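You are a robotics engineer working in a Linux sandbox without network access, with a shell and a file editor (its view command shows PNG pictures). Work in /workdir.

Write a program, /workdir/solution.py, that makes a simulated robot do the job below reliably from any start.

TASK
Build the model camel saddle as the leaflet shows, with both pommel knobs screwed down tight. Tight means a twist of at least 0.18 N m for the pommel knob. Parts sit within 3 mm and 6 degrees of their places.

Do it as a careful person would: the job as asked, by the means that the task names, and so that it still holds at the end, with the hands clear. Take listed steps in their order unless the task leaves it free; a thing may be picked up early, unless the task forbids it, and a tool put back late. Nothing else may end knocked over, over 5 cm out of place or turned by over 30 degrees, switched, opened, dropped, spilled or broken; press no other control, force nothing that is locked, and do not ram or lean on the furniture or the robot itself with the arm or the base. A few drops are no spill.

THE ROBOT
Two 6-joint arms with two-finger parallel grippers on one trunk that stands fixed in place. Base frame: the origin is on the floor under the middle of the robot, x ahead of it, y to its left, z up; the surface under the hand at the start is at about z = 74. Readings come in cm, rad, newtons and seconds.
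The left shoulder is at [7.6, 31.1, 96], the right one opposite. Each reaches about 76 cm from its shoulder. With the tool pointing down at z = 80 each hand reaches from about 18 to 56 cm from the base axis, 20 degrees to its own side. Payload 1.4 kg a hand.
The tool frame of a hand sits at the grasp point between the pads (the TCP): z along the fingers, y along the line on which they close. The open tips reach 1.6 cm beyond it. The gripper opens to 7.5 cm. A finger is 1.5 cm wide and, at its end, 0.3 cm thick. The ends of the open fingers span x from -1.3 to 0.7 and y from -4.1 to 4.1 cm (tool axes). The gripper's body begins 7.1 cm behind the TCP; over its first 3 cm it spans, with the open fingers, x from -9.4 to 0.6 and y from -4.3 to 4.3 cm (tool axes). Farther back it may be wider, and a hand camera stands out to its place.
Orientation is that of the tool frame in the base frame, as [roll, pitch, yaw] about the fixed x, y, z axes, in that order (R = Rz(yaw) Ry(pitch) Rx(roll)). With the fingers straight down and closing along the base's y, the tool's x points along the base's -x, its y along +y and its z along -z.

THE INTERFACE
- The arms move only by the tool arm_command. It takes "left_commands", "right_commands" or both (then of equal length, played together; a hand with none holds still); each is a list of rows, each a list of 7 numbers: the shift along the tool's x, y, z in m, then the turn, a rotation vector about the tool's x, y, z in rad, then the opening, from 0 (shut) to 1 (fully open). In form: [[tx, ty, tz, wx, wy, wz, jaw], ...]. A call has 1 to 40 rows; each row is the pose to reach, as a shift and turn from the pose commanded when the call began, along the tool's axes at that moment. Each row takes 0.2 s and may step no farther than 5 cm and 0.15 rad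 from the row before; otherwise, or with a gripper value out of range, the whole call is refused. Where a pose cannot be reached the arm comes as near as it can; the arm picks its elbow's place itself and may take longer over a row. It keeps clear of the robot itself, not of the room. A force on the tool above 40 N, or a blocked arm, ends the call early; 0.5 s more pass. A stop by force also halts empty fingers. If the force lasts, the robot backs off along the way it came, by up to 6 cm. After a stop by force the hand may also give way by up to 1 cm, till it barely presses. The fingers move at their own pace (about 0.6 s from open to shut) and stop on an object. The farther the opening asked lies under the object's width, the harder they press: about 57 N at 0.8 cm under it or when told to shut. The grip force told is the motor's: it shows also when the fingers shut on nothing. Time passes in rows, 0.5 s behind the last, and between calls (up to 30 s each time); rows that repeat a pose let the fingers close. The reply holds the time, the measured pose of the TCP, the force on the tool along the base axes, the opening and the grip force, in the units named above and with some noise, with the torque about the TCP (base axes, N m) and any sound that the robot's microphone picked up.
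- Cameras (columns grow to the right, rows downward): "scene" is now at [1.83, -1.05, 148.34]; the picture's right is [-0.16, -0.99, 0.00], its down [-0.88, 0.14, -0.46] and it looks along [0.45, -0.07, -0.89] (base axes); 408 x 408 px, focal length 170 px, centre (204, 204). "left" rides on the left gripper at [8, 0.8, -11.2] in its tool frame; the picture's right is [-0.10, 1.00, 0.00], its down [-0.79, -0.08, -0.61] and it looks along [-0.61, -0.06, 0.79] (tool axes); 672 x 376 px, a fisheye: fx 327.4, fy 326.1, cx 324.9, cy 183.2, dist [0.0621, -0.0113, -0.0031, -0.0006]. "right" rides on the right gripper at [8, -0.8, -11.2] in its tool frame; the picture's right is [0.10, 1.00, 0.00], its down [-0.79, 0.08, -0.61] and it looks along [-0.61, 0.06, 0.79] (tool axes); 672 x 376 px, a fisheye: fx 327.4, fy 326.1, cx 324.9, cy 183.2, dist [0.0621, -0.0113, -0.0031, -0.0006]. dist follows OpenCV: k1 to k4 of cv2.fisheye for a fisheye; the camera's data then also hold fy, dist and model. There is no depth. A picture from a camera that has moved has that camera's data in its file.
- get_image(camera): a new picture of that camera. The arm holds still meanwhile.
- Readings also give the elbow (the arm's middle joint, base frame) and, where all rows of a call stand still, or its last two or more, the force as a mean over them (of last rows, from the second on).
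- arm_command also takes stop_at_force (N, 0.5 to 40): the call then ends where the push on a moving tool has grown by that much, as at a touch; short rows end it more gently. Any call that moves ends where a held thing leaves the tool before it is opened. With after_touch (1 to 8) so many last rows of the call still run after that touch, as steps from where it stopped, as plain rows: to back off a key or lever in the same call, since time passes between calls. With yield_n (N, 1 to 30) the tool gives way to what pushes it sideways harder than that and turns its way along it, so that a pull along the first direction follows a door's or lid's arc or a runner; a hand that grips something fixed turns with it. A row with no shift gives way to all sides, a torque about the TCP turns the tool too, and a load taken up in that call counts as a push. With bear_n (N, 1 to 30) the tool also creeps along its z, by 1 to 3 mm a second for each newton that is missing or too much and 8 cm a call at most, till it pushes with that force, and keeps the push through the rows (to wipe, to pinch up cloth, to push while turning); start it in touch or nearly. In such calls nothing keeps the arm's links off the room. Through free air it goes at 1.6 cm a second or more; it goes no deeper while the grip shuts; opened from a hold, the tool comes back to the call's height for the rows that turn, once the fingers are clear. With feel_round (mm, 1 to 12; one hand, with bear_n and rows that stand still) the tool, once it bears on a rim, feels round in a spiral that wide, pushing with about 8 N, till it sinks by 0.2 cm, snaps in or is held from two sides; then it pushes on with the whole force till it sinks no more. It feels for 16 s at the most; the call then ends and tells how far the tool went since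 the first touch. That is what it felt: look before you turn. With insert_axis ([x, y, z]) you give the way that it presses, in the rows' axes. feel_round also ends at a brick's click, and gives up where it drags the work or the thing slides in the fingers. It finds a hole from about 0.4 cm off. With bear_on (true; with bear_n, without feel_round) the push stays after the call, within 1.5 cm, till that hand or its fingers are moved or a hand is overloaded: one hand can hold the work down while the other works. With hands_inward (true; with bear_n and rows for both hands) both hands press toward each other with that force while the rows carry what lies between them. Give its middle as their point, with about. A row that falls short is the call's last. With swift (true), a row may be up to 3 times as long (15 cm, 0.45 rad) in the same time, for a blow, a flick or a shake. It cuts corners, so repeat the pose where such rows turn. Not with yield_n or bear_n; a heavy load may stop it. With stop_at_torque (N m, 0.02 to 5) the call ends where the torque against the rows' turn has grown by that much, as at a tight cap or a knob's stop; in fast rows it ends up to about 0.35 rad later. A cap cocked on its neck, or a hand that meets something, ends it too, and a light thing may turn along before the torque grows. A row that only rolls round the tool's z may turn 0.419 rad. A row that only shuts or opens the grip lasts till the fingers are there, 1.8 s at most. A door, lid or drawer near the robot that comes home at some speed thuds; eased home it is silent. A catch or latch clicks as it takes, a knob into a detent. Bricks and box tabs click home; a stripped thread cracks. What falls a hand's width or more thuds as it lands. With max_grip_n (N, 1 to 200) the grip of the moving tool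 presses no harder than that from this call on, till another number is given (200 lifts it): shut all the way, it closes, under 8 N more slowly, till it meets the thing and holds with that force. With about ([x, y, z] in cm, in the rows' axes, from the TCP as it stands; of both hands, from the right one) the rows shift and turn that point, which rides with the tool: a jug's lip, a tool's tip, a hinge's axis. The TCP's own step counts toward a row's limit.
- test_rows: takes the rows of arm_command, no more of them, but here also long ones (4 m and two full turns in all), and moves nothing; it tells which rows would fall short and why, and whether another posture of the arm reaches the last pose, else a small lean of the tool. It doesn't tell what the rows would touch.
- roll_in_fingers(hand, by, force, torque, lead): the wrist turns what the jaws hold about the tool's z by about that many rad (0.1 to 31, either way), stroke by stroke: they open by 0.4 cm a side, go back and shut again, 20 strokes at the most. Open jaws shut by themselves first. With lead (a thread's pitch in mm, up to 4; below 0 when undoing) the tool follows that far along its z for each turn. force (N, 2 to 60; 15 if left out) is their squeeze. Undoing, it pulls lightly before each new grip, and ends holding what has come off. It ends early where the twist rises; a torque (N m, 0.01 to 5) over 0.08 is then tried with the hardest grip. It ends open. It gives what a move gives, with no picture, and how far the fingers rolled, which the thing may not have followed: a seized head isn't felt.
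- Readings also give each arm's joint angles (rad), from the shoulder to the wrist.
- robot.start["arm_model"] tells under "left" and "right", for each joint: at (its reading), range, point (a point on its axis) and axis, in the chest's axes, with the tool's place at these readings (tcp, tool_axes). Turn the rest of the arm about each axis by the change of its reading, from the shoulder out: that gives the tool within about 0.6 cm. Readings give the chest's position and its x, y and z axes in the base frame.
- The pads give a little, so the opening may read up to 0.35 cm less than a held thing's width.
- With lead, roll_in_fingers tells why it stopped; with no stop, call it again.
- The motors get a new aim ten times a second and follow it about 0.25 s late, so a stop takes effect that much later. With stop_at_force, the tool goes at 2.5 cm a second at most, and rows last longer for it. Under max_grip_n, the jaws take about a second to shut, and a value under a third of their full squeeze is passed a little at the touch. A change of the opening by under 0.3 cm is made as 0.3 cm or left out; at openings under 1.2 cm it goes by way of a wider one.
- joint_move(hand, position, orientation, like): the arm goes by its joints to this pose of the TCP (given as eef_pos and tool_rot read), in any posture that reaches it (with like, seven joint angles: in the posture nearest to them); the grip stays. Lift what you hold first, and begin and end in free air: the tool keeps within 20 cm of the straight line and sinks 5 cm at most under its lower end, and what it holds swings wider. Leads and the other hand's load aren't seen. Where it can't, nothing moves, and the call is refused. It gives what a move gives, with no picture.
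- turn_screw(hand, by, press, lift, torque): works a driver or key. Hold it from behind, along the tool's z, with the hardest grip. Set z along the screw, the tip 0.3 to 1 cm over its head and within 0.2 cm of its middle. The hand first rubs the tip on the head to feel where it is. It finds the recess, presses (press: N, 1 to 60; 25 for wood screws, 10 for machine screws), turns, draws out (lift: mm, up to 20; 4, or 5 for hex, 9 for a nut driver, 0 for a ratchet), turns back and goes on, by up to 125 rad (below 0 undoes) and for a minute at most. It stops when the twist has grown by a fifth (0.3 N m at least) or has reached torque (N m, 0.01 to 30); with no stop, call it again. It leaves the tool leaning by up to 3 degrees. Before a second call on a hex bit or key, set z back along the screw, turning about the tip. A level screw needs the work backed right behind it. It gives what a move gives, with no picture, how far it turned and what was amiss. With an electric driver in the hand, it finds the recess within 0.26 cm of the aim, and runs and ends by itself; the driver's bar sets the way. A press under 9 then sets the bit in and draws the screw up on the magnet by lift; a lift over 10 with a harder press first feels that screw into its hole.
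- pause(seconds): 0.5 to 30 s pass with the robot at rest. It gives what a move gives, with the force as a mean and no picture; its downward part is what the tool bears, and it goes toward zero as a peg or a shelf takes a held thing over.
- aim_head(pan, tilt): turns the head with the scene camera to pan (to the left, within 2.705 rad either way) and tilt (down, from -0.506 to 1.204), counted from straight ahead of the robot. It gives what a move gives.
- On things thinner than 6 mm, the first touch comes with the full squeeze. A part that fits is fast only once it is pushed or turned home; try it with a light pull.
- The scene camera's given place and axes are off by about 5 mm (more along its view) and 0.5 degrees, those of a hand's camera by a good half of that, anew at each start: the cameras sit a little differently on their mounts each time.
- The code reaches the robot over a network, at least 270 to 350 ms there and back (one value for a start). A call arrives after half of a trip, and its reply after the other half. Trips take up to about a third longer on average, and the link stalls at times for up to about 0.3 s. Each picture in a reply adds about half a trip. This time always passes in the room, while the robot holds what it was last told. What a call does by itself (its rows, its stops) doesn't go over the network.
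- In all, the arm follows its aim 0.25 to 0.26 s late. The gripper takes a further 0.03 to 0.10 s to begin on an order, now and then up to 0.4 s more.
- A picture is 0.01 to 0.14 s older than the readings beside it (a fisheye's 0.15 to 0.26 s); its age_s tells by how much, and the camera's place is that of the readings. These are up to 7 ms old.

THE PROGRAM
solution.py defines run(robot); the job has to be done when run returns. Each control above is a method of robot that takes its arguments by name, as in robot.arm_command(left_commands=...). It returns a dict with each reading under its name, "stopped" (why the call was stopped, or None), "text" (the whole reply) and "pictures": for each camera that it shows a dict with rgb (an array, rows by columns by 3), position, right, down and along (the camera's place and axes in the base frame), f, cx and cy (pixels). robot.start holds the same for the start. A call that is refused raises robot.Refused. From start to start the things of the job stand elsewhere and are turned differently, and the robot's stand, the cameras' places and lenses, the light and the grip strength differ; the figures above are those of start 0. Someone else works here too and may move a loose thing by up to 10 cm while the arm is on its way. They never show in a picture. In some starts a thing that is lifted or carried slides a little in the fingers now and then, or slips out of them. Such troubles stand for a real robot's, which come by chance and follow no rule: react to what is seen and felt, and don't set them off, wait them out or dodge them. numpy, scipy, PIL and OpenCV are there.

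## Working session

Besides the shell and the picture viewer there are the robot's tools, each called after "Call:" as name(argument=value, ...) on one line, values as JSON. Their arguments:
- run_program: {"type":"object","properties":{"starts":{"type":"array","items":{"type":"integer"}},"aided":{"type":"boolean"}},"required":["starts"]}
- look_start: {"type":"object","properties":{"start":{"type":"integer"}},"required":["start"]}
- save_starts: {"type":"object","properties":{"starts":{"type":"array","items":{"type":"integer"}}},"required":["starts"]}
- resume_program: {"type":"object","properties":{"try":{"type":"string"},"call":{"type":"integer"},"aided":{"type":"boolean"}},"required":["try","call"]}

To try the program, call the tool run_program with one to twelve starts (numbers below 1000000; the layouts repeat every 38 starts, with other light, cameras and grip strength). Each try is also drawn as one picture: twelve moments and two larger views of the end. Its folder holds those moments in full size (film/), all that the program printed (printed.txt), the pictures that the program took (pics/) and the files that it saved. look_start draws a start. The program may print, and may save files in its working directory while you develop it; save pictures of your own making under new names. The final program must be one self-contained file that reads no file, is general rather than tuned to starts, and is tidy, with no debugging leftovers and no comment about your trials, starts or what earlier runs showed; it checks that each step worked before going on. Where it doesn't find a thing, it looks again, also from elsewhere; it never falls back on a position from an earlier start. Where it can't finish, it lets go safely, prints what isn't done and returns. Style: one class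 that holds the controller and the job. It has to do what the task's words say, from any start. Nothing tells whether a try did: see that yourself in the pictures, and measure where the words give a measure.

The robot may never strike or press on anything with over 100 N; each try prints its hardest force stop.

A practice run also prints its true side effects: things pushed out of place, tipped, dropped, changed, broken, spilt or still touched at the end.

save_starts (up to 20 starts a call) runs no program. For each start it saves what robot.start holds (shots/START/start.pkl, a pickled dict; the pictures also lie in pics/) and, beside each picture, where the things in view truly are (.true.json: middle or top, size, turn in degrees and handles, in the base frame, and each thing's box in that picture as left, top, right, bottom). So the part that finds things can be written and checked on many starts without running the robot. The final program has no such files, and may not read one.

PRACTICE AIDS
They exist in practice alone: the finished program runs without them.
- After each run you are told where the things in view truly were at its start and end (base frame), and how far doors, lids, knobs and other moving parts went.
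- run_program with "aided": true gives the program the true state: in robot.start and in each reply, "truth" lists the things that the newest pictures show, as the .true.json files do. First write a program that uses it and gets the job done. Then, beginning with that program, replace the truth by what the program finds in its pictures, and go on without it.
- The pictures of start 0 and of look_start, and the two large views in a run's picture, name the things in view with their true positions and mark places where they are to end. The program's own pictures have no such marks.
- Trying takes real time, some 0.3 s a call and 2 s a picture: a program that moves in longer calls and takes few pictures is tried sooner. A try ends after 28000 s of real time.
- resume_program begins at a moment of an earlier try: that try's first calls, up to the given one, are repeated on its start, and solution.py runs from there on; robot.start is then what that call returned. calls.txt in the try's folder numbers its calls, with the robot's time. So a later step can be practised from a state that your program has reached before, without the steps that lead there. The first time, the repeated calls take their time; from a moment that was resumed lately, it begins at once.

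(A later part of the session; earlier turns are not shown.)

```bash
cd /workdir && cat src/6_find.py src/5_fit.py
```

```text
# ---------------------------------------------------------------- finding things


def table_grid(step, xs=(14, 100), ys=(-80, 80)):
    return np.stack(np.meshgrid(np.arange(*xs, step), np.arange(*ys, step), TABLE), -1).reshape(-1, 3)


def pixels_of(view, points):
    return project(view, apply(inv(view.T), points))


def in_picture(view, points, margin, distance):
    """Which of the points lie within the distance and show in the picture, with a margin in cm round them."""
    around = points[:, None] + margin * np.vstack([np.eye(3), -np.eye(3)])
    return usable(view, pixels_of(view, around)).all(1) & (norm(points - view.T[:3, 3], axis=1) < distance)


def table_colour(view):
    pixels = pixels_of(view, table_grid(1, (22, 66), (-44, 44)))
    samples = np.vstack([lookup(view.colours, pixels[usable(view, pixels)]), view.colours[::60, ::60].reshape(-1, 3)])
    brightness = samples.sum(1)
    return np.median(samples[brightness >= np.percentile(brightness, 55)], 0)


def surroundings(view):
    """The picture without its small dark things."""
    return cv2.morphologyEx(cv2.GaussianBlur(view.colours, (0, 0), 2), cv2.MORPH_CLOSE, np.ones((71, 71), np.uint8))


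def tint_of(view, ground):
    """How dark, how red and how yellow each pixel is beside the colour of the ground."""
    red, green, blue = np.moveaxis(np.log((view.colours + 12) / (ground + 12)), -1, 0).astype(np.float32)
    return -blue, red - green, green - blue


def likeness(tint, hue):
    """How much each pixel looks like a thing of that hue, from 0 to 1."""
    dark, red, yellow = tint
    if hue is None:
        return np.clip((0.5 - dark) * 5, 0, 1) * np.clip(-yellow * 15 - 0.3, 0, 1)
    depth = np.maximum(dark, 0.4)
    miss = np.hypot(red / depth - hue[0], yellow / depth - hue[1]) / 0.12
    return np.clip((dark - 0.25) * 4, 0, 1) * (0.25 + 0.75 * np.exp(-0.5 * miss ** 2))


def find_table(view):
    """An upright prism on the table's outline: the hull of the largest patch of its colour."""
    points = table_grid(1, (5, 125), (-90, 90))
    pixels = pixels_of(view, points)
    dark, red, yellow = lookup(np.dstack(tint_of(view, table_colour(view))), pixels).T
    glare = lookup(view.colours, pixels)[:, 1] > 240
    plain = usable(view, pixels) & (dark < 0.75) & (red < 0.17) & (yellow < 0.25) & ((yellow > -0.08) | glare)
    plain = cv2.morphologyEx(np.uint8(plain).reshape(180, 120), cv2.MORPH_OPEN, np.ones((3, 3), np.uint8))
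    patches = cv2.connectedComponents(plain)[1].ravel()
    if not patches.any():
        raise RuntimeError("the table is not in view")
    top = points[patches == np.bincount(patches)[1:].argmax() + 1]
    return solid(np.vstack([top - 99 * UP, top + 99 * UP]))


def spots_on(table, step):
    """Places on the table where a thing may stand, also those in front that the robot hides from its head."""
    spots = table_grid(step)
    return spots[np.maximum(depth_in(table, spots), depth_in(table, spots + [6, 0, 0])) > 2]


def colour_test(view, parts, others):
    """A function that tells, for shifts of a pose of the (kind, local pose) parts, how well the picture's colours fit.

    It returns the likeness within the parts' outline and the likeness just outside it.
    """
    tint = tint_of(view, surroundings(view) if parts[0][0].round else table_colour(view))
    known = covered(view, [(piece, inv(view.T) @ T) for form, T in others if form is not BEAM_SHADE
                           for piece in form.solids], 1)
    known |= ~usable(view, np.indices(view.size).T, 0)
    maps, samples = [], []
    for sort, local in parts:
        cloud = sort.form.cloud[sort.form.cloud[:, 2] > 0.9]
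        maps.append(cv2.GaussianBlur(np.where(known, 0.2, likeness(tint, sort.hue)).astype(np.float32), (0, 0), 0.7))
        samples.append(apply(local, cloud[np.linspace(0, len(cloud) - 1, 100 // (len(parts) + 1)).astype(int)]))
    corners = np.vstack([apply(local, sort.form.hull.corners) for sort, local in parts])
    corners = corners[np.unique((corners @ unit(box([0, 0, 0], [2, 2, 2], 1).corners + 0.01).T).argmax(0))]
    directions = ring(1, 0, sides=12)[:, :2]
    anything = np.max(maps, 0)

    def test(T, shifts):
        inside = np.mean([lookup(image, pixels_of(view, apply(T, points) + shifts[:, None])).mean(1)
                          for image, points in zip(maps, samples)], 0)
        pixels = pixels_of(view, apply(T, corners) + shifts[:, None])
        margin = 1 + 0.8 * view.focal[0] / norm(T[:3, 3] + shifts - view.T[:3, 3], axis=1)
        rim = np.take_along_axis(pixels, (pixels @ directions.T).argmax(1)[..., None], 1)
        rim += margin[:, None, None] * directions
        rim = np.hstack([rim + share * (np.roll(rim, 1, 1) - rim) for share in (0.25, 0.75)])
        return inside, lookup(anything, rim).mean(1)

    return test


def find(view, parts, spots, others):
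    """The best pose of the (kind, local pose) parts on one of the spots, and its grade; 0 if there is none.

    Colours propose poses; each is then fitted to the picture's edges and has to stand that test.
    """
    main, rest = parts[0]
    spots = spots[usable(view, pixels_of(view, spots + 1.5 * UP), -30)]
    spots = spots[first_hit(view.T[:3, 3], spots + [4, 0, 1.5], [(BEAM_SHADE, np.eye(4))]) > 1]
    if not len(spots):
        return None, 0.0
    test = colour_test(view, parts, others)
    even = main not in (LEAFLET, KNOB, *FLAT) and norm(sum(local[:2, 3] for _, local in parts)) < 2
    period = np.pi if even else 2 * np.pi
    step = rad(30 if main.round else 10)
    angles = np.zeros(1) if on_end(main, rest) else np.arange(0, period - 0.01, step)
    scores = np.array([np.subtract(*test(pose(R=rz(angle)), spots)) for angle in angles])
    if main is LEAFLET:
        scores[np.stack([np.sin(angles), -np.cos(angles)], 1) @ unit(view.T[:2, 3] - spots[:, :2]).T < 0.5] = 0
    span = freedom(1, 1, *np.multiply([0.8, 0.12, 0.12], main in FLAT), 0 if on_end(main, rest) else 0.57 * step)
    best, best_grade = None, 0.0
    for _ in range(12):
        i, j = np.unravel_index(scores.argmax(), scores.shape)
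        if scores[i, j] < 0.15:
            break
        scores[np.ix_(np.abs(wrap(angles - angles[i], period)) < 1.1 * step, norm(spots - spots[j], axis=1) < 2)] = 0
        T = pose(spots[j], rz(angles[i]))
        if main.round:
            shifts = table_grid(0.2, (-1.4, 1.5), (-1.4, 1.5)) * [1, 1, 0]
            T = pose(shifts[scan_edges(view, [(main.form, T @ rest)], shifts, 1.0, others).argmax()]) @ T
        reach = int(np.clip((0.4 if main.round else 1.5) * view.focal[0] / norm(view.T[:3, 3] - spots[j]), 4, 16))
        movers = [(sort.form, T @ local, adjoint(inv(local)) @ span) for sort, local in parts]
        fit = fit_edges(view, movers, 0 * span, others, (reach, reach * 2 // 3, 3, 2))
        T = T @ twist(span @ fit.state)
        match = np.subtract(*test(T, np.zeros((1, 3))))[0]
        grade = fit.share + fit.worst + match
        alone = all(norm((T - other)[:3, 3]) > 3.2 for _, other in others)
        enough = fit.amount > (8 if main.round else 15)
        if alone and enough and fit.share > 0.5 and fit.worst > 0.4 and match > 0.22 and grade > best_grade:
            best, best_grade = T, grade
    return best, best_grade
def freedom(*sigmas):
    """Columns that span a body's possible shifts and turns, in its own axes, one sigma each."""
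    return np.diag(sigmas)[:, np.array(sigmas) > 0]


def adjoint(T):
    """Carries a small shift and turn from the axes of T to the axes that T is given in."""
    R, p = T[:3, :3], T[:3, 3]
    return np.block([[R, np.cross(p, R.T).T], [np.zeros((3, 3)), R]])


def fit_edges(view, movers, camera, others=(), reaches=(8, 4, 2), start=0.0):
    """Moves bodies and camera till the bodies' edges lie on those in the picture.

    A mover is (shape, pose, span). A span, like `camera`, turns the common state (one sigma a unit)
    into a shift and turn in the body's own axes. Returns the state, its covariance, the poses,
    and for each mover the amount of edge in view and the amount found, by direction.
    """
    spans = [mover[2] for mover in movers] + [camera]
    origins = [mover[1] for mover in movers] + [view.T]
    state = np.zeros(camera.shape[1]) + start
    view = Record(**vars(view))

    def placed():
        return [T @ twist(span @ state) for T, span in zip(origins, spans)]

    for reach in reaches:
        *poses, view.T = placed()
        bodies = [(mover[0], T) for mover, T in zip(movers, poses)]
        found = {}
        for i, (form, T) in enumerate(bodies):
            edges = visible_edges(view, form, T, bodies[:i] + bodies[i + 1:] + list(others))
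            if len(edges.P):
                found[i] = (edges, *edge_candidates(view, edges, reach))
        for width in np.geomspace(reach * 0.6, max(reach * 0.25, 0.7), 4):
            *poses, view.T = placed()
            H, g = np.eye(len(state)), -state
            hits, amounts = np.zeros((2, len(movers), 2, 2))
            for i, (edges, place, strength) in found.items():
                to_camera = inv(view.T) @ poses[i]
                X = apply(to_camera, edges.P)
                pixels = project(view, X)
                slope = ((project(view, X + 0.01 * np.eye(3)[:, None]) - pixels) * edges.normal).sum(-1).T * 100
                miss = place - ((pixels - edges.pixels) * edges.normal).sum(1, keepdims=True)
                belief = strength * np.exp(-0.5 * (miss / width) ** 2)
                weight = belief / (belief.sum(1, keepdims=True) + 0.15) * edges.weight[:, None] / (2 * width) ** 2
                own = slope @ to_camera[:3, :3]
                J = np.c_[own, np.cross(edges.P, own)] @ spans[i] - np.c_[slope, np.cross(X, slope)] @ camera
                H += J.T @ (J * weight.sum(1, keepdims=True))
                g = g + J.T @ (weight * miss).sum(1)
                facing = edges.normal * np.sqrt(edges.weight)[:, None]
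                amounts[i] = facing.T @ facing
                miss /= np.maximum(0.06 * view.focal[0] / norm(X, axis=1, keepdims=True), 1)
                hits[i] = facing.T @ (facing * (strength * np.exp(-0.5 * miss ** 2)).max(1, keepdims=True))
            state += np.linalg.solve(H, g)
    *poses, eye = placed()
    return Record(state=state, spread=inv(H), cost=state @ state, poses=poses, camera=eye, hits=hits, amounts=amounts,
                  **vars(tally(hits, amounts)))


def tally(hits, amounts):
    """The amount of edge in view and the share of it that was found, in all and in the worst direction."""
    hits, amounts = hits.sum(0), amounts.sum(0) + 1e-6 * np.eye(2)
    return Record(amount=amounts.trace(), share=hits.trace() / amounts.trace(),
                  worst=np.linalg.eigvals(inv(amounts) @ hits).real.min())


def grade_of(fit):
    return fit.share + fit.worst - fit.cost / 120


def fit_one(view, form, T, span, others=(), reaches=(8, 4, 2)):
    """Fits one body while the camera stays."""
    return fit_edges(view, [(form, T, span)], 0 * span, others, reaches)


def scan_edges(view, bodies, shifts, blur, others=()):
    """For each shift of the bodies, how well their outline runs along steps of brightness in the picture."""
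    seen = [visible_edges(view, *body, bodies[:i] + bodies[i + 1:] + list(others), most=60)
            for i, body in enumerate(bodies)]
    points = np.vstack([apply(T, edges.P) for (_, T), edges in zip(bodies, seen)])
    normal, sign, weight = (np.concatenate([getattr(edges, name) for edges in seen])
                            for name in ("normal", "sign", "weight"))
    if not weight.any():
        return np.zeros(len(shifts))
    grey = cv2.GaussianBlur(np.log(view.colours @ GREY + 25), (0, 0), blur)
    slopes = np.dstack(np.gradient(grey)[::-1]) * 2.5 * np.hypot(blur, 0.8)
    pixels = project(view, apply(inv(view.T), points + shifts[:, None]))
    step = (lookup(slopes, pixels) * normal).sum(-1)
    step = np.where(sign > 0, step, 0.6 * np.abs(step))
    return np.where(usable(view, pixels), step / (np.abs(step) + 0.25), 0.15) @ weight / weight.sum()


def search_edges(view, bodies, main, span, turns=(0.0,), others=(), keep=3):
    """The likeliest motions of the bodies within a shift of `span` and the turns about the main one."""
    middle = bodies[main][1][:3, 3]
    per_pixel = norm(view.T[:3, 3] - middle) / view.focal[0]
    step = max(span / 10, 1.2 * per_pixel)
    line = np.arange(-int(span / step), int(span / step) + 1) * step
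    shifts = np.array(list(product(line, line))) @ axes_across(UP + unit(view.T[:3, 3] - middle))
    spins = [pose(middle, rz(angle)) @ pose(-middle) for angle in turns]
    blur = 0.6 * step / per_pixel
    scores = np.array([scan_edges(view, [(form, spin @ T) for form, T in bodies], shifts, blur, others)
                       for spin in spins])
    best = []
    for _ in range(keep):
        i, j = np.unravel_index(scores.argmax(), scores.shape)
        best.append(pose(shifts[j]) @ spins[i])
        scores[max(i - 1, 0):i + 2, norm(shifts - shifts[j], axis=1) < 2.5 * step] = -np.inf
    return best


def state_for(view, mover, camera, motion):
    """The smallest state that shows the mover as if it had made the motion."""
    _, T, span = mover
    relative = span - adjoint(inv(T) @ view.T) @ camera
    across = axes_across(apply(inv(T), view.T[:3, 3]))
    rows = np.block([[across, np.zeros((2, 3))], [np.zeros(3), T[2, :3]]])
    return np.linalg.pinv(rows @ relative) @ rows @ untwist(inv(T) @ motion @ T)
```

```bash
cd /workdir && sed -n 505,1245p src/7_job.py
```

```text
    # ------------------------------------------------------------ planning

    def reach_cost(self, arm, tools, rise, least=MIN_SLACK):
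        """For tool poses with a straight way up by `rise`: 0 with joints to spare, infinite out of reach."""
        low, high = (self.as_read(arm, raised(tools, height), 1) for height in (-0.3, rise))
        joints = joints_of(arm.side, high)
        spare = np.minimum(slack(joints), slack(joints_of(arm.side, low)))
        x, z = (low[..., axis, :3] @ HAND_MARKS.T + low[..., axis, 3:] for axis in (0, 2))
        spare *= np.maximum(x - BEAM_FRONT, z - BEAM_TOP).min(-1) > 0.85
        costs = 20 * np.maximum(0.33 - spare, 0) ** 2 + 30 * np.maximum(0.12 - spare, 0) + 0.1 * np.abs(joints[..., 5])
        behind_beam = (x[..., 0] < BEAM_FRONT - 2) & (low[..., 2, 3] < BEAM_TOP)
        return np.where(spare > least / (1 + self.strain), costs + behind_beam, np.inf)

    def best_turn(self, arm, sort, tools, costs, rise, cloud, limit=np.inf, least=MIN_ROOM):
        """Adds the cost of narrow room to that of the tool poses: (the lowest cost under the limit, its index)."""
        best, least = (np.inf, None), least - 0.2 * self.strain
        for i in np.argsort(costs):
            room, cost = 1.5, costs[i]
            for height in np.linspace(0, rise, int(rise / 2) + 2):
                if cost < limit:
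                    tool = raised(tools[i], height)
                    room = clearance(links_of(arm.side, joints_of(arm.side, tool))[0], tool, sort.hand, cloud, room)
                    cost = costs[i] + (1.5 - room) ** 2 + 8 * max(0.55 - room, 0) if room > least else np.inf
            if cost < limit:
                best, limit = (cost, i), cost
        return best

    def reach_costs(self, arm, sort, source, target, turns=slice(None)):
        """For one or many poses, by grasp: its own cost, and by turn those of taking and of giving."""
        fitting = any(np.allclose(target[..., 2, 3] - TABLE, slot[2, 3], atol=0.1) for slot in sort.slots)
        costs = self.turning_cost(arm, target)[..., None] if fitting and sort is KNOB else sort.costs
        rise = sort.rise if fitting else 2.5
        chosen = slice(costs.shape[-1]), turns
        takes = source[..., None, None, :, :] @ sort.takes[chosen]
        first = self.reach_cost(arm, takes, PICK_RISE)
        first[np.abs(takes[..., 2, 1]) > (0.15 if sort.round else 0.42)] = np.inf
        second = self.reach_cost(arm, target[..., None, None, :, :] @ sort.gives[chosen], rise)
        if fitting:
            second += sort.awkward[chosen]
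        return Record(own=costs, first=first, second=second, rise=rise, least=costs + first.min(-1) + second.min(-1))

    def rough_cost(self, sort, source, target):
        """By reach alone, for one or many poses: how hard it is to take a thing from source to target."""
        turns = slice(None, None, 2 if sort.round else 1)
        return np.min([self.reach_costs(arm, sort, source, target, turns).least.min(-1) for arm in self.arms], 0)

    def plan(self, thing, source, target):
        """The best arm and grasp to take a thing from source to target; NO_PLAN if there is none."""
        sort, cloud = thing.kind, self.cloud(self.group(thing))
        here, there = (cloud[norm(cloud[:, :2] - T[:2, 3], axis=1) < 38] for T in (source, target))
        best = NO_PLAN
        for arm in self.arms:
            reach = self.reach_costs(arm, sort, source, target)
            chance = self.random.random(len(reach.own)) * max(self.troubles - 1, 0)
            for i in () if arm.load else np.argsort(reach.least + chance):
                takes, gives, cost = sort.takes[i], sort.gives[i], reach.own[i] + chance[i]
                if reach.least[i] + chance[i] >= best.cost:
                    break
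                first, j = self.best_turn(arm, sort, source @ takes, reach.first[i], PICK_RISE, here, best.cost - cost)
                if j is not None:
                    cost += first
                    limit = best.cost - cost
                    second, k = self.best_turn(arm, sort, target @ gives, reach.second[i], reach.rise, there, limit)
                    if k is not None:
                        best = Record(cost=cost + second, arm=arm, thing=thing, take=takes[j], hold=gives[j],
                                      target=target @ gives[k] @ inv(gives[j]))
        return best

    def routes(self, start, goal, count):
        """Corner lists from start to goal: the straight way, then ever longer detours, mostly upward."""
        routes = []
        for size in np.linspace(0.1, 1, count):
            corners = [end + size * (self.random.normal(0, 0.22, 6) + [0, -0.6 * self.random.random(), 0, 0, 0, 0])
                       for end in (start, goal)]
            if self.random.random() < 0.4:
                corners = [np.mean(corners, 0)]
            routes.append([start, *np.clip(corners, LOWEST + [0.1, 0.1, 0.5, 0.1, 0.1, 0.1], HIGHEST - 0.1), goal])
        routes.sort(key=lambda route: norm(np.diff(route, axis=0) * [2, 2, 2, 1, 1, 0.5], axis=1).sum())
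        return [[start, goal]] + routes

    def room(self, arm, joints, hand, cloud, enough):
        """The tool's place at these readings, and the arm's distance from the cloud."""
        links, R = links_of(arm.side, joints)
        read = pose(links[2] + R @ HAND, R)
        tool = read @ self.error_at(arm, read)
        return tool[:3, 3], clearance(links, tool, hand, cloud, enough)

    def room_now(self, arm):
        return self.room(arm, self.joints(arm), self.hand(arm), self.cloud([arm.load]), 5)[1]

    def travel(self, arm, goal):
        """Takes the arm to the joint angles by a way that keeps clear of everything known."""
        other = self.arms[arm.side > 0]
        start, hand = self.joints(arm), self.hand(arm)
        cloud = np.vstack([self.cloud([arm.load]), arm_cloud(other.side, self.joints(other), self.hand(other))])
        ends = [self.room(arm, joints, hand, cloud, 5) for joints in (start, goal)]
        if ends[1][1] < 0 or slack(goal) < 0:
            raise RuntimeError("the hand's goal is blocked or out of reach")

        def free(joints, margin):
            place, room = self.room(arm, joints, hand, cloud, margin)
            return room >= min(margin, *(least - 0.2 + 0.05 * margin * norm(place - end) for end, least in ends))

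        for margin, count in ((5, 100), (2.5, 100), (1.2, 600)):
            for corners in self.routes(start, goal, count):
                if all(free(joints, margin) for joints in corners[1:-1]):
                    samples = self.random.permutation(joint_path(arm.side, corners, 1.5, 0.1))
                    if all(free(joints, margin) for joints in samples):
                        return self.send(arm, joint_path(arm.side, corners, 3, 0.1) + [goal, goal])
        raise RuntimeError("there is no free way for the arm")

    def parked(self, arm):
        return norm(self.joints(arm) - PARKED * [arm.side, 1, 1, 1, 1, 1]) < 0.2

    def park(self, arm):
        if not self.parked(arm):
            self.travel(arm, PARKED * [arm.side, 1, 1, 1, 1, 1])

    def stand_for(self, arm, thing, goal):
        """Joint angles near the tool pose `goal` at which the hand is clear of all and sees the thing well."""
        hand, cloud = self.hand(arm), self.cloud([arm.load])
        marks = np.vstack([apply(part.T, part.kind.form.cloud) for part in self.group(self.root(thing))])
        marks = self.random.choice(marks, 150) + self.random.normal(0, 0.5, (150, 3))
        enough = 1.0 if self.root(thing).kind.round else 0.5
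        arm.lens.blind = hidden_by_hand(arm.lens, arm.mount, arm.width)
        axes, stands = rz(heading(goal)), []
        for back, aside, up in product((-3, 0, 3, 6, 9), (-7, 0, 7), (0, 2, 4, 6)):
            tool = pose(axes @ [back, aside, up]) @ goal
            joints, camera = self.joints(arm, tool), tool @ arm.mount
            if slack(joints) > 0.03:
                screens = [(BEAM_SHADE, np.eye(4))] + [(form, tool @ T) for form, T in self.held(arm)]
                shown = usable(arm.lens, project(arm.lens, apply(inv(camera), marks)))
                shown &= (first_hit(camera[:3, 3], marks, screens) > 1) & (unit(camera[:3, 3] - marks)[:, 2] < 0.975)
                merit = self.room(arm, joints, hand, cloud, 4)[1] + 2.5 * min(shown.mean() / enough, 1)
                stands.append((merit + 0.1 * up - 0.12 * abs(back - 3) - 0.07 * abs(aside), joints))
        if not stands:
            raise RuntimeError(f"the {thing.kind.name} is out of reach")
        return max(stands, key=lambda stand: stand[0])[1]

    def approach(self, arm, thing, goal):
        """Brings the hand to goal(), near the thing, after a look at it from a safe distance."""
        self.park(self.arms[arm.side > 0])
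        self.travel(arm, self.stand_for(arm, thing, goal()))
        for other in self.standing():
            other.doubt = max(other.doubt, 0.3)
        view = self.look(arm, thing, 2.5, strict=True)
        seen = self.root(thing).seen
        for other in self.standing():
            if other.seen is False:
                self.spot(view, other, ASTRAY)
        if arm.load:
            self.measure_hold(view)
        if falls_of(thing):
            self.check_rest(view, thing)
        self.travel(arm, self.joints(arm, goal()))
        return self.look(arm, thing, 1.5, strict=not seen)

    # ------------------------------------------------------------ handling

    def come_down(self, arm, thing, goal, heights, within, lever=0.0):
        """Goes down by steps over goal(), which follows the thing as it is seen.

        Joints that keep their direction lag steadily, so each step makes up for the miss of the last.
        At the end the point `lever` under the tool is within about the given distance of its line.
        Tells whether the way down was free.
        """
        for i, height in enumerate([*heights, *[heights[-1]] * 6]):
            self.glide(arm, raised(goal(), height), 0.5)
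            if (self.tool(arm) - goal())[2, 3] > height + 0.8:
                return False
            view = self.look(arm, thing)
            if arm.load and i < len(heights):
                self.measure_hold(view)
            point = goal()[:3, 3] + (height - lever) * UP
            miss = apply(self.tool(arm) @ inv(raised(goal(), height)), point) - point
            more = i + 1 - len(heights)
            if more >= 0 and norm(miss * [1, 1, 0.4]) + 4 * gap(self.tool(arm), goal())[1] < within + 0.02 * more:
                break
        return True

    def reach_round(self, arm, thing, take):
        """Brings the open fingers round a thing, with the tool at `take` in its axes."""
        self.set_jaw(arm, thing.kind.opening)
        self.approach(arm, thing, lambda: raised(thing.T @ take, PICK_RISE))
        if not self.come_down(arm, thing, lambda: thing.T @ take, (PICK_RISE - 0.7, 1.2, 0.4, 0), 0.15):
            raise RuntimeError(f"the fingers do not get down round the {thing.kind.name}")

    def shut_on(self, arm, thing, lean=0.0):
        """Fingers that lean to the thing press gently, so that they do not tip what it stands in."""
        self.set_jaw(arm, 0, GENTLE if lean else FIRM)
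        if not -0.4 < arm.width - thing.kind.width < 0.4 + 2 * lean:
            thing.misses += 1
            if thing.base is self.frame and thing.misses > 1:
                self.note_fall(thing)
            elif thing is not arm.load:
                self.root(thing).lost = ASTRAY
            raise RuntimeError(f"the fingers missed the {thing.kind.name}")
        thing.misses = 0

    def pick(self, plan, slot=None, errand=None):
        """Lifts a thing, which is then to be fitted in the slot, or to be stood at the pose `errand`."""
        arm, thing, lean = plan.arm, plan.thing, round(gap(plan.take, plan.hold)[1], 2)
        self.reach_round(arm, thing, plan.take)
        self.shut_on(arm, thing, lean)
        slip = untwist(inv(plan.take) @ inv(thing.T) @ self.tool(arm)) * [1, 0, 1, 0, 1, thing.kind is ARCH]
        thing.home = thing.base or thing.home
        arm.load, arm.slot, arm.errand, thing.base = thing, slot, errand, None
        arm.hold = arm.taken = arm.gripped = inv(plan.hold @ twist(slip))
        arm.grade, arm.lean, arm.setbacks = 1.6, lean, 0
        self.move(arm, raised(self.tool(arm), PICK_RISE), 0.7)
        if lean:
            self.shut_on(arm, thing)
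        self.measure_hold(self.hand_view(arm))

    def let_go(self, arm, T, base=None, rise=PICK_RISE):
        """Leaves the load at the pose T, in its base or else on the table."""
        thing = arm.load
        self.shift(thing, T)
        arm.load, thing.base, thing.home, thing.doubt = None, base, None, 0.6
        self.set_jaw(arm, thing.kind.opening)
        self.move(arm, raised(self.tool(arm), rise))

    def set_down(self, arm, target):
        """Stands the load on the table."""
        thing = arm.load
        self.travel(arm, self.joints(arm, raised(target @ inv(arm.hold), 2.5)))
        view = self.hand_view(arm)
        self.match(view, self.standing(), 1.5)
        self.measure_hold(view)
        if depth_in(thing.kind.form.hull, apply(inv(target), self.cloud([thing]))).max() > -0.8:
            arm.setbacks += 1
            raise RuntimeError(f"the place for the {thing.kind.name} is taken")
        self.move(arm, raised(target @ inv(arm.hold), 0.8))
        self.glide(arm, raised(target @ inv(arm.hold), -0.4), 0.25, touch=True)
        self.let_go(arm, target)
        self.look(arm, thing, 1.5)

    def insert(self, arm, base, local):
        """Fits the load at the pose `local` in the axes of `base`."""
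        thing, sort, root = arm.load, arm.load.kind, self.root(base)
        aside = np.zeros(3)

        def goal():
            return base.T @ local @ pose(aside) @ inv(arm.hold)

        def lower(height, step):
            """Goes down and tells how high above its seat the load has stayed."""
            self.glide(arm, raised(goal(), height), step, touch=True)
            self.measure_hold(self.look(arm, base))
            return (self.tool(arm) @ arm.hold - base.T @ local)[2, 3]

        def enters():
            if sort is KNOB:
                self.glide(arm, raised(goal(), THREAD - 0.4), 0.15, touch=True)
                return (self.tool(arm) - goal())[2, 3] < THREAD + 0.3 or self.thread_holds(arm, base)
            return lower(sort.entry - 1.3, 0.2) < sort.entry - 0.6 and any(lower(-0.6, 0.3) < 0.45 for _ in range(2))

        def sticks():
            """Rises for a new try. If the base comes along, the load is in it after all, and both are put back."""
            low = self.tool(arm)
            self.move(arm, raised(low, sort.rise + (goal() - low)[2, 3]), 0.7)
            self.match(self.hand_view(arm), [root], 1.5)
            stuck = root.seen is False and root.found.share < 0.22
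            if stuck:
                self.glide(arm, raised(low, -0.5), 0.4, touch=True)
            return stuck
< truncated lines 268-436 >
...         knob.tight = was_tight and torque >= TIGHT and angle < 0.45
            self.glide(arm, raised(self.tool(arm), -0.1), touch=True)
            self.set_jaw(arm, KNOB.opening)
            if knob.tight:
                return self.move(arm, raised(self.tool(arm), PICK_RISE))
            take = pose(R=rz(heading(inv(knob.T) @ self.tool(arm) @ pose(R=DOWN)))) @ UPRIGHT
            back = wrap(self.widest_sweep(arm, knob.T @ take)[0] - np.pi + 0.5) + np.pi - 0.5
            turns = np.linspace(0, back, int(abs(back) / 0.09) + 2)
            self.send(arm, self.joints(arm, knob.T @ poses_of(0, turns[:, None] * UP) @ take))
            take = pose(R=rz(back)) @ take
            self.look(arm, knob, 1.0)
            self.come_down(arm, knob, lambda: knob.T @ take, (0,), 0.15)
            self.shut_on(arm, knob)
        raise RuntimeError("the knob does not get tight")

    def screw_on(self, knob):
        """Takes up the work on a knob that is on its stud but not yet tight."""
        take = UPRIGHT
        arm = max(self.arms, key=lambda arm: self.sweeps(arm, knob.T @ take)[1].max())
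        take = pose(R=rz(self.widest_sweep(arm, knob.T @ take)[0])) @ take
        self.reach_round(arm, knob, take)
        self.shut_on(arm, knob)
        self.screw(arm, knob, take)

    # ------------------------------------------------------------ the frame's place

    def free_slots(self, sort):
        taken = [thing.T for thing in self.group(self.frame) if thing.kind is sort]
        return [slot for slot in sort.slots if all(norm((self.frame.T @ slot - T)[:3, 3]) > 3 for T in taken)]

    def loose(self, sort):
        return [thing for thing in self.things if thing.kind is sort and self.root(thing) is not self.frame]

    @contextmanager
    def in_thought(self):
        """Things that are rearranged within are put back afterwards."""
        saved = [(thing.T, thing.base) for thing in self.things]
        yield
        for thing, (T, base) in zip(self.things, saved):
            thing.T, thing.base = T, base

    def ways(self, sort):
        """For each loose part and free slot: the plan to bring it straight there, and its cost or a detour's."""
        for thing in self.loose(sort):
            for slot in self.free_slots(sort):
                target = self.frame.T @ slot
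                plan = self.plan(thing, thing.T, target)
                cost = plan.cost
                if cost > regrip_cost(sort):
                    ends = [min(self.plan(thing, T, T).cost, HOPELESS) for T in (thing.T, target)]
                    cost = min(cost, regrip_cost(sort) + ends[0] / 2 + ends[1])
                yield Record(cost=min(cost, 2 * HOPELESS), thing=thing, slot=slot, plan=plan)

    def best_way(self, sort):
        """The way to bring a part after which the other one of its sort follows best; `total` is the cost of both."""
        best = None
        for way in sorted(self.ways(sort), key=cost_of):
            if not best or way.cost + 0.3 < best.total:
                with self.in_thought():
                    way.thing.T, way.thing.base = self.frame.T @ way.slot, self.frame
                    way.total = way.cost + min((other.cost for other in self.ways(sort)), default=0)
                if not best or way.total < best.total - 0.1:
                    best = way
        return best

    def room_at(self, sites, thing):
        """How far a thing is from the saddle on each of the sites."""
        cloud = apply(thing.T, thing.kind.form.cloud[::3])
        return np.array([-depth_in(FOOTPRINT, apply(inv(site), cloud)).max() for site in sites])

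    def movable(self):
        return [thing for thing in self.standing() if thing.kind in STEPS]

    def assemble(self, sort):
        """Puts the parts of a sort in their slots, in thought."""
        for thing, slot in zip(self.loose(sort), self.free_slots(sort)):
            thing.T, thing.base = self.frame.T @ slot, self.frame

    def hemmed_in(self, thing, T):
        """Whether a part at this pose would be much harder to take beside the growing saddle than now."""
        if depth_in(FOOTPRINT, apply(inv(self.site) @ T, thing.kind.form.hull.corners)).max() < -10:
            return False
        now = self.plan(thing, T, T).cost
        with self.in_thought():
            self.shift(self.frame, self.site)
            for sort in STEPS[:STEPS.index(thing.kind)]:
                self.assemble(sort)
            return self.plan(thing, T, T).cost > now + 2 * DETOUR

    def moves_to_site(self):
        """The plans that clear small parts away from the site and stand the frame there, played through in thought."""
        plans, moving = [], apart(self.site, self.frame.T) > 2.5
        for thing in self.movable():
            in_the_way = moving and self.room_at([self.site], thing)[0] < 2
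            if in_the_way or self.hemmed_in(thing, thing.T):
                spots = (spot for spot in self.free_spots(thing, thing.T[:3, 3]) if not self.hemmed_in(thing, spot))
                plan = cheapest(self.plan(thing, thing.T, spot) for spot in islice(spots, 10))
                if plan is not NO_PLAN:
                    plans.append(plan)
                    self.shift(thing, plan.target)
                elif in_the_way:
                    return [NO_PLAN]
        if moving:
            plans.append(self.plan(self.frame, self.frame.T, self.site))
            self.shift(self.frame, self.site)
        return plans

    def rehearse(self, site, enough):
        """The cost of the whole job with the frame at the site, added up till it is `enough`."""
        self.site = site
        with self.in_thought():
            total = sum(DETOUR + plan.cost / 2 for plan in self.moves_to_site())
            for sort in STEPS:
                if total < enough:
                    total += self.best_way(sort).total
                    self.assemble(sort)
        return total

    def sites(self):
        """Places for the frame, unlike each other, those first that promise most by reach and room."""
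        sites = np.array([pose([x, y, TABLE], rz(rad(angle))) for x in np.arange(29, 58, 2.5)
                          for y in range(-27, 28, 3) for angle in range(0, 180, 15)])
        corners = sites[:, None, :3, :3] @ FOOTPRINT.corners[..., None] + sites[:, None, :3, 3:]
        sites = sites[(depth_in(self.table, corners[..., 0]).min(1) > 1) & (corners[..., 0, 0].min(1) > BEAM_FRONT + 3)]
        costs = np.zeros(len(sites))
        for thing in self.things:
            if thing is not self.frame and not thing.base:
                rooms, clearing = self.room_at(sites, thing), 2 * DETOUR if thing.kind in STEPS else np.inf
                costs += np.where(rooms > 2, 0.25 * np.maximum(7 - rooms, 0), clearing)
        sites, costs = sites[costs < np.inf], costs[costs < np.inf]
        costs += self.rough_cost(FRAME, self.frame.T, sites) / 2
        for sort in STEPS:
            things, slots = self.loose(sort), self.free_slots(sort)
            table = np.zeros((len(things), len(slots), len(sites)))
            for j, slot in enumerate(slots):
                regrip = np.minimum(regrip_cost(sort) + self.rough_cost(sort, sites @ slot, sites @ slot), HOPELESS)
                for i, thing in enumerate(things):
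                    table[i, j] = np.minimum(self.rough_cost(sort, thing.T, sites @ slot), regrip)
            costs += np.minimum(table.trace(), table[::-1].trace())
        while np.isfinite(costs).any():
            site = sites[costs.argmin()]
            yield site
            costs[apart(sites, site) < 4.5] = np.inf

    def choose_site(self):
        """Settles where the saddle is built: where the frame stands, or where the arms reach it better."""
        best, least = self.frame.T, self.rehearse(self.frame.T, np.inf)
        for i, site in enumerate(islice(self.sites(), 40)):
            if i >= 12 and least < HOPELESS:
                break
            cost = self.rehearse(site, least)
            if cost < least:
                best, least = site, cost
        self.site = best

    # ------------------------------------------------------------ the job

    def detour(self, thing, target, least):
        """The best plan to stand a part on a handier spot on its way to the target, if both legs cost under `least`."""
        best, spots = NO_PLAN, np.array(list(self.free_spots(thing, thing.T[:3, 3])))
        if len(spots):
            extra = regrip_cost(thing.kind) - DETOUR / 2 + norm((spots - thing.T)[:, :2, 3], axis=1) / 80
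            rough = extra + self.rough_cost(thing.kind, thing.T, spots) / 2 + self.rough_cost(thing.kind, spots, target)
            for i in np.argsort(rough):
                if rough[i] < least:
                    plan = self.plan(thing, thing.T, spots[i])
                    cost = extra[i] + plan.cost / 2 + self.plan(thing, spots[i], target).cost
                    if cost < least:
                        best, least = plan, cost
        return best

    def find_no_way(self, thing):
        """Gives up a plan. The next ones may keep smaller margins; failing that, the thing is looked for anew."""
        if self.strain < MOST_STRAIN:
            self.strain += 1
        else:
            self.root(thing).lost = ASTRAY
        raise RuntimeError(f"no arm can bring the {thing.kind.name}")

    def stand_up(self, thing):
        """Picks up a round part that has fallen over: to stand it up, or else to lay it so that this can follow."""
        spots = list(islice(self.free_spots(thing, thing.T[:3, 3]), 0, None, 3))

        def upright(source):
            return cheapest(self.plan(thing, source, spot) for spot in spots)

        plan = upright(thing.T)
        if plan is NO_PLAN:
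            rest = thing.kind.falls[int(thing.T[2, 2] < -0.9)]
            sides = [spot @ quarter @ rest for spot in spots for quarter in thing.kind.turns[::4]]
            plans = [plan for plan in (self.plan(thing, thing.T, side) for side in sides) if plan is not NO_PLAN]
            plans.sort(key=lambda plan: plan.cost + self.rough_cost(thing.kind, plan.target, np.array(spots)).min())
            plan = min(plans[:8], key=lambda plan: plan.cost + upright(plan.target).cost, default=NO_PLAN)
        if plan is NO_PLAN:
            self.find_no_way(thing)
        self.pick(plan, errand=plan.target)

    def draw_out(self, seat):
        """Draws a seat that lies too near the robot to be gripped outward, with one finger in one of its holes."""
        tools, cloud = seat.T @ HOOKS, self.cloud([seat])
        options = [(*self.best_turn(arm, SEAT, tools, self.reach_cost(arm, tools, PICK_RISE), PICK_RISE, cloud), arm)
                   for arm in self.arms]
        _, index, arm = min(options, key=lambda option: option[0])
        if index is None:
            raise RuntimeError("no finger gets to the seat")
        self.reach_round(arm, seat, HOOKS[index])
        seat.lost = ASTRAY
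        self.set_jaw(arm, 3)
        self.glide(arm, pose([3.5, 0, 0]) @ self.tool(arm), 0.3, touch=True)
        self.retreat(arm)

    def fetch(self, sort):
        """Picks up the next part, to fit it or to stand it on a handier spot first."""
        for thing in self.loose(sort):
            if sort.round and thing.T[2, 2] < 0.9:
                return self.stand_up(thing)
        way = self.best_way(sort)
        if way.cost < way.plan.cost:
            plan = self.detour(way.thing, self.frame.T @ way.slot, way.plan.cost)
            if plan is not NO_PLAN:
                return self.pick(plan, errand=plan.target)
        if way.plan is NO_PLAN:
            self.find_no_way(way.thing)
        return self.pick(way.plan, slot=way.slot)

    def undone(self):
        """What is still to do, in the leaflet's order."""
        return ([f"fit the {sort.name}" for sort in STEPS for _ in self.free_slots(sort)]
                + ["tighten the knob" for part in self.group(self.frame) if part.kind is KNOB and not part.tight])

    def work(self):
        """Does whatever comes next."""
        if self.missing():
            return self.survey()
        for arm in self.arms:
            if arm.load:
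                return self.deliver(arm)
        for seat in self.loose(SEAT):
            if seat.T[0, 3] < BEAM_FRONT + 8 and self.plan(seat, seat.T, seat.T) is NO_PLAN:
                return self.draw_out(seat)
        fitted = self.group(self.frame)[1:]
        for part in fitted:
            if part.kind is KNOB and not part.tight:
                return self.screw_on(part)
        if not fitted:
            if self.site is None:
                self.choose_site()
            with self.in_thought():
                plans = self.moves_to_site()
            if NO_PLAN in plans:
                self.site = None
                raise RuntimeError("the frame cannot be brought to its site")
            if plans:
                return self.pick(plans[0], errand=plans[0].target)
        return self.fetch(next(sort for sort in STEPS if self.free_slots(sort)))

    def retreat(self, arm):
        """After a trouble: notes if the load has slipped out, lets go of all but a load, and rises clear."""
        thing = arm.load
        arm.setbacks += 1
        if thing and arm.width < thing.kind.width - 0.6:
            self.follow_loads()
            arm.load = None
            self.note_fall(thing)
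        if not arm.load and arm.jaw == 0 and arm.width > 0.3:
            self.set_jaw(arm, arm.width + 2.4)
        for _ in range(4):
            goal = raised(self.tool(arm), 2.5)
            if self.room_now(arm) >= 5 or slack(self.joints(arm, goal)) < 0:
                break
            self.glide(arm, goal, 0.7)

    def attempt(self, action, *arguments):
        """Tells whether the action went well; if not, the arms draw back."""
        try:
            action(*arguments)
            return True
        except (RuntimeError, self.robot.Refused) as trouble:
            print("trouble:", trouble)
            self.troubles += 1
        if action != self.retreat:
            self.note(self.robot.pause(seconds=1))
            for arm in self.arms:
                self.attempt(self.retreat, arm)
        return False

    def build(self):
        fewest = len(self.undone())
        for _ in range(120):
            if not self.undone() or self.troubles > MOST_TROUBLES:
                break
            self.attempt(self.work)
            if len(self.undone()) < fewest:
                fewest, self.troubles, self.strain = len(self.undone()), 0, 0
        for arm in self.arms:
            for action in (self.put_away, self.put_away, self.put_away, self.lay_down):
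                if arm.load:
                    self.attempt(action, arm)
            for _ in range(3):
                self.attempt(self.park, arm)
        undone = ", ".join(self.undone())
        print("not done: " + undone if undone else "The saddle is built and both knobs are tight.")


def run(robot):
    SaddleBuilder(robot).build()
```

```bash
cd /workdir && cat tmp/flat.py tmp/r642.py; cat tmp/droptest.py; cat src/3_parts.py
```

```text
exec(open('tmp/replay.py').read().split("if __name__")[0])
if sys.argv[1]=='t':
    LATTICE.form=shape(LATTICE.form.solids)
for st,n0,n1 in ((649,76,101),(649,125,145),(656,93,113),(656,215,235),(668,94,115),(657,74,93),(657,155,175)):
    L,P=pics(f'runs/041_start{st}');tab=table_of(P);out=[]
    for e in P:
        if not n0<e['n']<n1: continue
        s,arm=restore(e,tab)
        c=[t for t in s.loose(LATTICE) if not t.base and t is not arm.load]
        tr=[t for t in e['truth'] or [] if t['name']=='side lattice' and (t['tilt']>20 or st==657)]
        if st==649 and n0>100: tr=[t for t in tr if t['centre'][0]>50];c=sorted(c,key=lambda t:-t.T[0,3])
        if not c or not tr: continue
        t=c[0];tr=min(tr,key=lambda q:norm(q['centre']-t.T[:3,3]));t.T=pose(tr['centre']);s.note_fall(t);t.searches+=1
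        v=s.hand_view(arm);s.match(v,s.standing(),6);s.spot(v,t,14)
        vis=in_picture(v,np.array([tr['centre']]),3,60)[0]
        d=apply(t.T,t.kind.form.hull.middle)-tr['centre']
        out.append(f"{e['n']}{'+' if vis else '-'}:"+('none' if t.lost else f"{d.round(1)} t{np.degrees(np.arccos(t.T[2,2])):.0f}/{tr['tilt']} z{np.degrees(np.arctan2(t.T[1,2],t.T[0,2])):.0f}"))
    print(st,' '.join(out),flush=True)
exec(open('tmp/replay.py').read().split("if __name__")[0])
L,P=pics('runs/040_start642');tab=table_of(P)
for n in (177,179):
    e=[p for p in P if p['n']==n][0];s,arm=restore(e,tab)
    t=s.loose(LATTICE)[0];t.home=t.base;s.note_fall(t);t.searches+=1
    v=s.hand_view(arm);s.match(v,s.standing(),2.5);t0=time.time();s.spot(v,t,14)
    print(t.lost,apply(t.T,t.kind.form.hull.middle),np.degrees(np.arccos(t.T[2,2])),time.time()-t0)
MOST_TROUBLES = 6
class Drop(Dev):
    """test harness: opens the jaws on the way with each flat part, once"""
    armed = None; dropped = []
    def tr(s, kind, p):
        c = [t for t in s.robot.truth if NAMES.get(t['name']) is kind]
        return min(c, key=lambda t: norm(t['centre'] - p)) if c else None
    def spot(s, view, thing, radius):
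        T = thing.T; t0 = time.process_time(); super().spot(view, thing, radius)
        if thing.kind in FLAT:
            c = apply(thing.T, thing.kind.form.hull.middle); t = s.tr(thing.kind, c)
            s.p('  spot', thing.T is not T, c.round(1), 'tilt', round(np.degrees(np.arccos(min(thing.T[2, 2], 1)))), 'true', t and (t['centre'], t['yaw'], t['tilt']), f'{time.process_time() - t0:.0f}s')
    def pick(s, plan, slot=None, errand=None):
        super().pick(plan, slot, errand)
        rng = np.random.default_rng(int(abs(s.frame.T[0, 3]) * 1e6) + s.robot.n)
        if not hasattr(s, 'kinds') and plan.thing.kind is LATTICE: s.kinds = KINDS(rng)
        if plan.thing.kind in FLAT and plan.thing.kind in s.kinds and plan.thing not in s.dropped:
            s.dropped.append(plan.thing); s.armed = int(rng.integers(1, 4))
    def send(s, arm, path, *a, **o):
        if s.armed is None or len(path) < 5: return super().send(arm, path, *a, **o)
        k, s.armed, R = s.armed, None, s.robot; real = R.__getattr__('arm_command')
        def cmd(**kw):
            key = arm.name + '_commands'
            for row in kw[key][k:]: row[6] = 0.32
            return real(**kw)
        R.arm_command = cmd; super().send(arm, list(path[:k + 3]), *a, **o); del R.arm_command
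        s.set_jaw(arm, 0); s.p('DROPPED', arm.load.kind.name, 'row', k); s.extra = True
        raise RuntimeError('dropped by the harness')
    def survey(s):
        if getattr(s, 'extra', False) and s.missing():
            s.extra = False; t = s.missing()[0]; p = t.T[:3, 3]
            try: super().survey()
            finally:
                arm = next(a for a in s.arms if not s.parked(a))
                for _ in range(2): s.overview([arm], p + s.random.normal(0, 3, (6, 3)) * [1, 1, 0] + 4 * UP)
        else: super().survey()
    def undone(s): return [u for u in super().undone() if 'lattice' in u or 'arch' in u]
KINDS = lambda rng: FLAT if rng.random() < .55 else (ARCH,)
def run(robot): Drop(robot).build()
# ---------------------------------------------------------------- the things

DIAMOND = 2.635


def frame_shape():
    rails = [box([0, 6 * s, 1.2], [24.98, 3.26, 2.4], 0.2) for s in BOTH]
    bars = [box([11 * s, 0, 0.7], [1.85, 10, 1.4], 0.15) for s in BOTH]
    mortises = [edge for i in BOTH for j in BOTH for x, length, width in ((8.8, 1.38, 1.8), (5.0, 1.74, 1.0))
                for edge in rim_of_hole(rectangle(i * x, j * 6.0, 2.4, length, width))]
    return shape(rails + bars, mortises)


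def lattice_shape():
    bars = [box([0, 0, 6.69], [13.58, 1.28, 1.14]), box([0, 0, 1.9], [13.54, 1.28, 0.8])]
    sticks = [rod([3.05 * s - 2.42 * t, 0, 2.35], [3.05 * s + 2.42 * t, 0, 6.17], 0.31) for s in BOTH for t in BOTH]
    return shape(bars + sticks, hidden=[box([5 * s, 0, 0.75], [1.6, 0.9, 1.5]) for s in BOTH])


def arch_shape():
    outlines = ([(4.84, 1.5), (7.16, 1.5), (7.16, 6.73), (4.84, 6.46), (4.84, 5.96)],
                [(4.84, 5.96), (7.16, 6.73), (2.6, 11.28), (0, 11.28), (0, 9.0)])
    legs = [solid([(0.865 * t, s * y, z) for y, z in outline for t in BOTH]) for outline in outlines for s in BOTH]
    post = [lathe([(0.78, 11.2), (0.78, 15.0)]), lathe([(0.3, 14.9), (0.3, 16.35), (0.18, 16.55)])]
    return shape(legs + post, hidden=[box([0, 6 * s, 0.75], [1.3, 1.75, 1.5]) for s in BOTH])


def seat_shape():
    half = [(10.78, 0), (10.78, 1.69), (9.78, 2.69), (8.8, 2.69), (7.8, 2.69), (6.8, 2.69), (6.8, 0)]
    outer = half + [(x, -y) for x, y in half[5:0:-1]]
    inner = ring(0.93, 0, (8.8, 0), 12)[:, :2]
    ends = [solid([(s * x, y, z) for x, y in (outer[k - 1], outer[k], inner[k - 1], inner[k]) for z in (0, 1.14)])
            for k in range(12) for s in BOTH]
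    diamond = np.array([[1, 0, 0], [0, 0.92, 0], [-1, 0, 0], [0, -0.92, 0]])
    pattern = [edge for x in DIAMOND * np.arange(-2, 3) for loop in (0.71 * diamond, 1.29 * diamond[::-1])
               for edge in rim_of_hole(loop + [x, 0, 2.7])]
    return shape(ends + [box([0, 0, 0.57], [13.6, 5.38, 1.14]), box([0, 0, 1.65], [13.03, 5.13, 2], 0.45)], pattern)


def grasps(spots, pitches, yaws=(0,), leans=(0,)):
    """(cost, tool on taking, tool when holding) in the thing's axes, for spots (x, y, z, cost) and angles in degrees.

    The pitch is forward, about the closing line. A lean is sideways: the thing follows it once it is lifted.
    """
    return [(spot[3] + abs(pitch) / 100 + (pitch / 50) ** 2 + abs(yaw) / 80 + abs(lean) / 10,
             *(pose(spot[:3], rx(rad(angle)) @ rz(rad(yaw)) @ ry(-rad(pitch)) @ DOWN) for angle in (lean, 0)))
            for spot, pitch, yaw, lean in product(spots, pitches, yaws, leans)]


def kind(name, form, hue, turns=2, holds=(), width=0.0, entry=0.0, rise=0.0):
    """A kind of thing.

    `hue`: how red and how yellow it is (None for white); `turns`: the count of its poses that look alike;
    `width`: the jaws' opening on it; `entry`: the depth of its fit; `rise`: the height it is fitted from.
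    """
    opening = min(width + 2.4, FULL_OPENING)
    turns = np.array([pose(R=rz(2 * np.pi * i / turns)) for i in range(turns)])
    holds = sorted(holds, key=lambda hold: hold[0])
    takes, gives = (np.array([turns @ hold[i] for hold in holds]) for i in (1, 2))
    return Record(name=name, form=form, hue=hue, turns=turns, round=len(turns) > 2, entry=entry, rise=rise,
                  costs=np.array([hold[0] for hold in holds]), takes=takes, gives=gives,
                  awkward=np.zeros(gives.shape[:2]), slots=[], falls=[],
                  width=width, opening=opening, hand=hand_solids(opening))


def on_end(sort, T):
    """Whether a thing at this pose looks alike from all sides."""
    return sort.round and abs(T[2, 2]) > 0.9


FRAME = kind("frame", frame_shape(), (0.27, 0.09), width=3.2,
             holds=grasps([(x, 6 * s, 2.0, abs(x) / 8) for x in (0, -3, 3, -6) for s in BOTH], (-20, 0, 20, 35, 45)))
LATTICE = kind("side lattice", lattice_shape(), (0.22, 0.08), width=1.22, entry=1.5, rise=3.6,
               holds=grasps([(x, 0, 6.7, abs(x + 1.5) / 5) for x in (-1.5, 0, -3.5, -5.3, 2)], range(-20, 61, 10))
               + grasps([(-1.5, 0, 6.7, 1.2), (-5.3, 0, 6.7, 1.6)], (0, 20, 40), leans=(-22, -15, -8, 8, 15, 22)))
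ARCH = kind("arch", arch_shape(), (0.2, 0.3), width=1.56, entry=1.5, rise=3.6,
            holds=grasps([(0, 0, 13.4, 0)], (-15, 0, 15, 30, 45, 55, 63, 70, 77), (0, -30, 30, -55, 55))
            + grasps([(-0.8, 0, 13.7, 2)], (50, 58, 75, 90, 105)))
SEAT = kind("seat", seat_shape(), (0.36, -0.04), width=5.3, entry=3.75, rise=6.3,
            holds=grasps([(x, 0, 1.95, abs(x + 3) / 5) for x in (-3, -4.8, -1, 1, 4)], range(-20, 51, 10)))
ROUND_GRASPS = (grasps([(0, 0, 2.3, 0)], (-35, -20, 0, 15, 30, 45, 55)) + grasps([(0, 0, 3.1, 1)], (-20, 0))
                + grasps([(-0.8, 0, 3.0, 1)], (46, 49, 53, 58)))
FALLEN_GRASPS = (grasps([(0.8, 0, 2.9, 4)], (-41, -37)) + grasps([(-0.7, 0, 2.3, 2)], (72, 90, 115))
                 + grasps([(0.7, 0, 1.2, 0)], (-128,)))
COLLAR = kind("collar", shape([lathe([(1.05, 0), (1.14, 0.1), (1.16, 2.88), (1.06, 3.0)], np.pi)], spacing=0.2),
              (0.17, 0.47), turns=16, width=2.25, entry=2.5, rise=5.05, holds=ROUND_GRASPS + FALLEN_GRASPS)
KNOB = kind("knob", shape([lathe([(1.13, 0), (1.13, 1.63)]),
                           lathe([(1.55, 1.53), (1.67, 1.8), (1.67, 2.76), (0.99, 3.14)], rad(80))]),
            (0.2, 0.15), turns=16, width=3.3, entry=1.05, rise=3.2, holds=ROUND_GRASPS + FALLEN_GRASPS)
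ARCH_RACK = kind("arch rack", shape([box([0, 0, 1.32], [11, 15.92, 2.64], 0.16)]), (0.07, -0.04))
LATTICE_RACK = kind("lattice rack", shape([box([0, 0, 1.28], [14.94, 9.96, 2.56])]), (0.07, -0.04))
LEAFLET = kind("leaflet", shape([solid([(21.05 * s, y + t, z) for s in BOTH for t in (0, 0.3)
                                        for y, z in ((-9.5, 0.5), (5.25, 26.55))])], spacing=0.7), None, turns=1)
LEAFLET.form.dark = False
FLAT = (LATTICE, ARCH)
UPRIGHT = KNOB.gives[0, 0]
HOOKS = np.array([half_turn @ pose([8.8 * i - 0.15, 3.85 * j, 1.9], DOWN)
                  for half_turn, i, j in product(SEAT.turns, BOTH, BOTH)])

# Costs of fitting, by grasp and turn: a hand that is pitched far or faces outward looks over the frame.
SEAT.awkward += 50 * np.maximum(-SEAT.gives[..., 2, 0] - 0.2, 0) ** 2
ARCH.awkward += 6 * np.maximum(ARCH.gives[..., 0, 2] / ARCH.gives[..., 2, 2] - 0.3, 0)
ARCH.awkward[(ARCH.awkward > 1.3) | (ARCH.gives[..., 2, 2] > -0.5)] = np.inf
ARCH.awkward += 50 * np.maximum(ARCH.gives[..., 2, 2] + 0.85, 0) ** 2
# A camera that does not stand out beyond a lattice's end sees only its upper bar.
LATTICE.awkward += 0.4 * np.clip(9.3 - np.abs(LATTICE.gives[..., 0, :] @ [8, 0, -11.2, 1]), 0, 3)

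# How round parts may lie after a fall: on their side or, a knob, on its head.
COLLAR.falls = [pose([-1.5, 0, 1.15], ry(rad(90)))]
KNOB.falls = [pose([-1.5, 0, 1.07], ry(rad(72))), pose([-1.5, 0, 1.67], ry(rad(90))), pose([0, 0, 3.14], ry(np.pi))]

# How flat parts may roughly stand, lean or lie after a fall, on the table or on something: (lift, tilt).
LATTICE.falls = [pose(lift * UP, R) for lift, R in ((0.5, rx(0)), (2.2, rx(0)), (1.3, ry(0.22)), (2.2, rx(0.5)),
                                                    (0.5, rx(1.1)), (2.5, rx(1.1)), (0.8, rx(1.57)), (3, rx(1.57)),
                                                    (3, rx(2)))]
ARCH.falls = [pose(lift * UP, R) for lift, R in ((0.5, ry(0)), (2.2, ry(0)), (1.5, rx(0.18)), (2, ry(0.4)),
                                                 (2, ry(0.8)), (0.6, ry(1.2)), (3, ry(1.3)), (0.9, ry(1.57)),
                                                 (3.3, ry(1.7)))]

# Where parts stand in the axes of what carries them.
RACKS = [(ARCH_RACK, ARCH, [pose([3.2 * s, 0, 1.1]) for s in BOTH]),
         (LATTICE_RACK, LATTICE, [pose([0, 3.0 * s, 1.1]) for s in BOTH])]
KNOB_SEAT = 16.4
LATTICE.slots = [pose([0, 6 * s, 0.9]) for s in BOTH]
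ARCH.slots = [half_turn @ pose([-8.8, 0, 0.9]) for half_turn in ARCH.turns]
SEAT.slots = [pose([0, 0, 12.2])]
COLLAR.slots = [pose([8.8 * s, 0, 13.4]) for s in BOTH]
KNOB.slots = [pose([8.8 * s, 0, KNOB_SEAT]) for s in BOTH]
STEPS = (LATTICE, ARCH, SEAT, COLLAR, KNOB)
```

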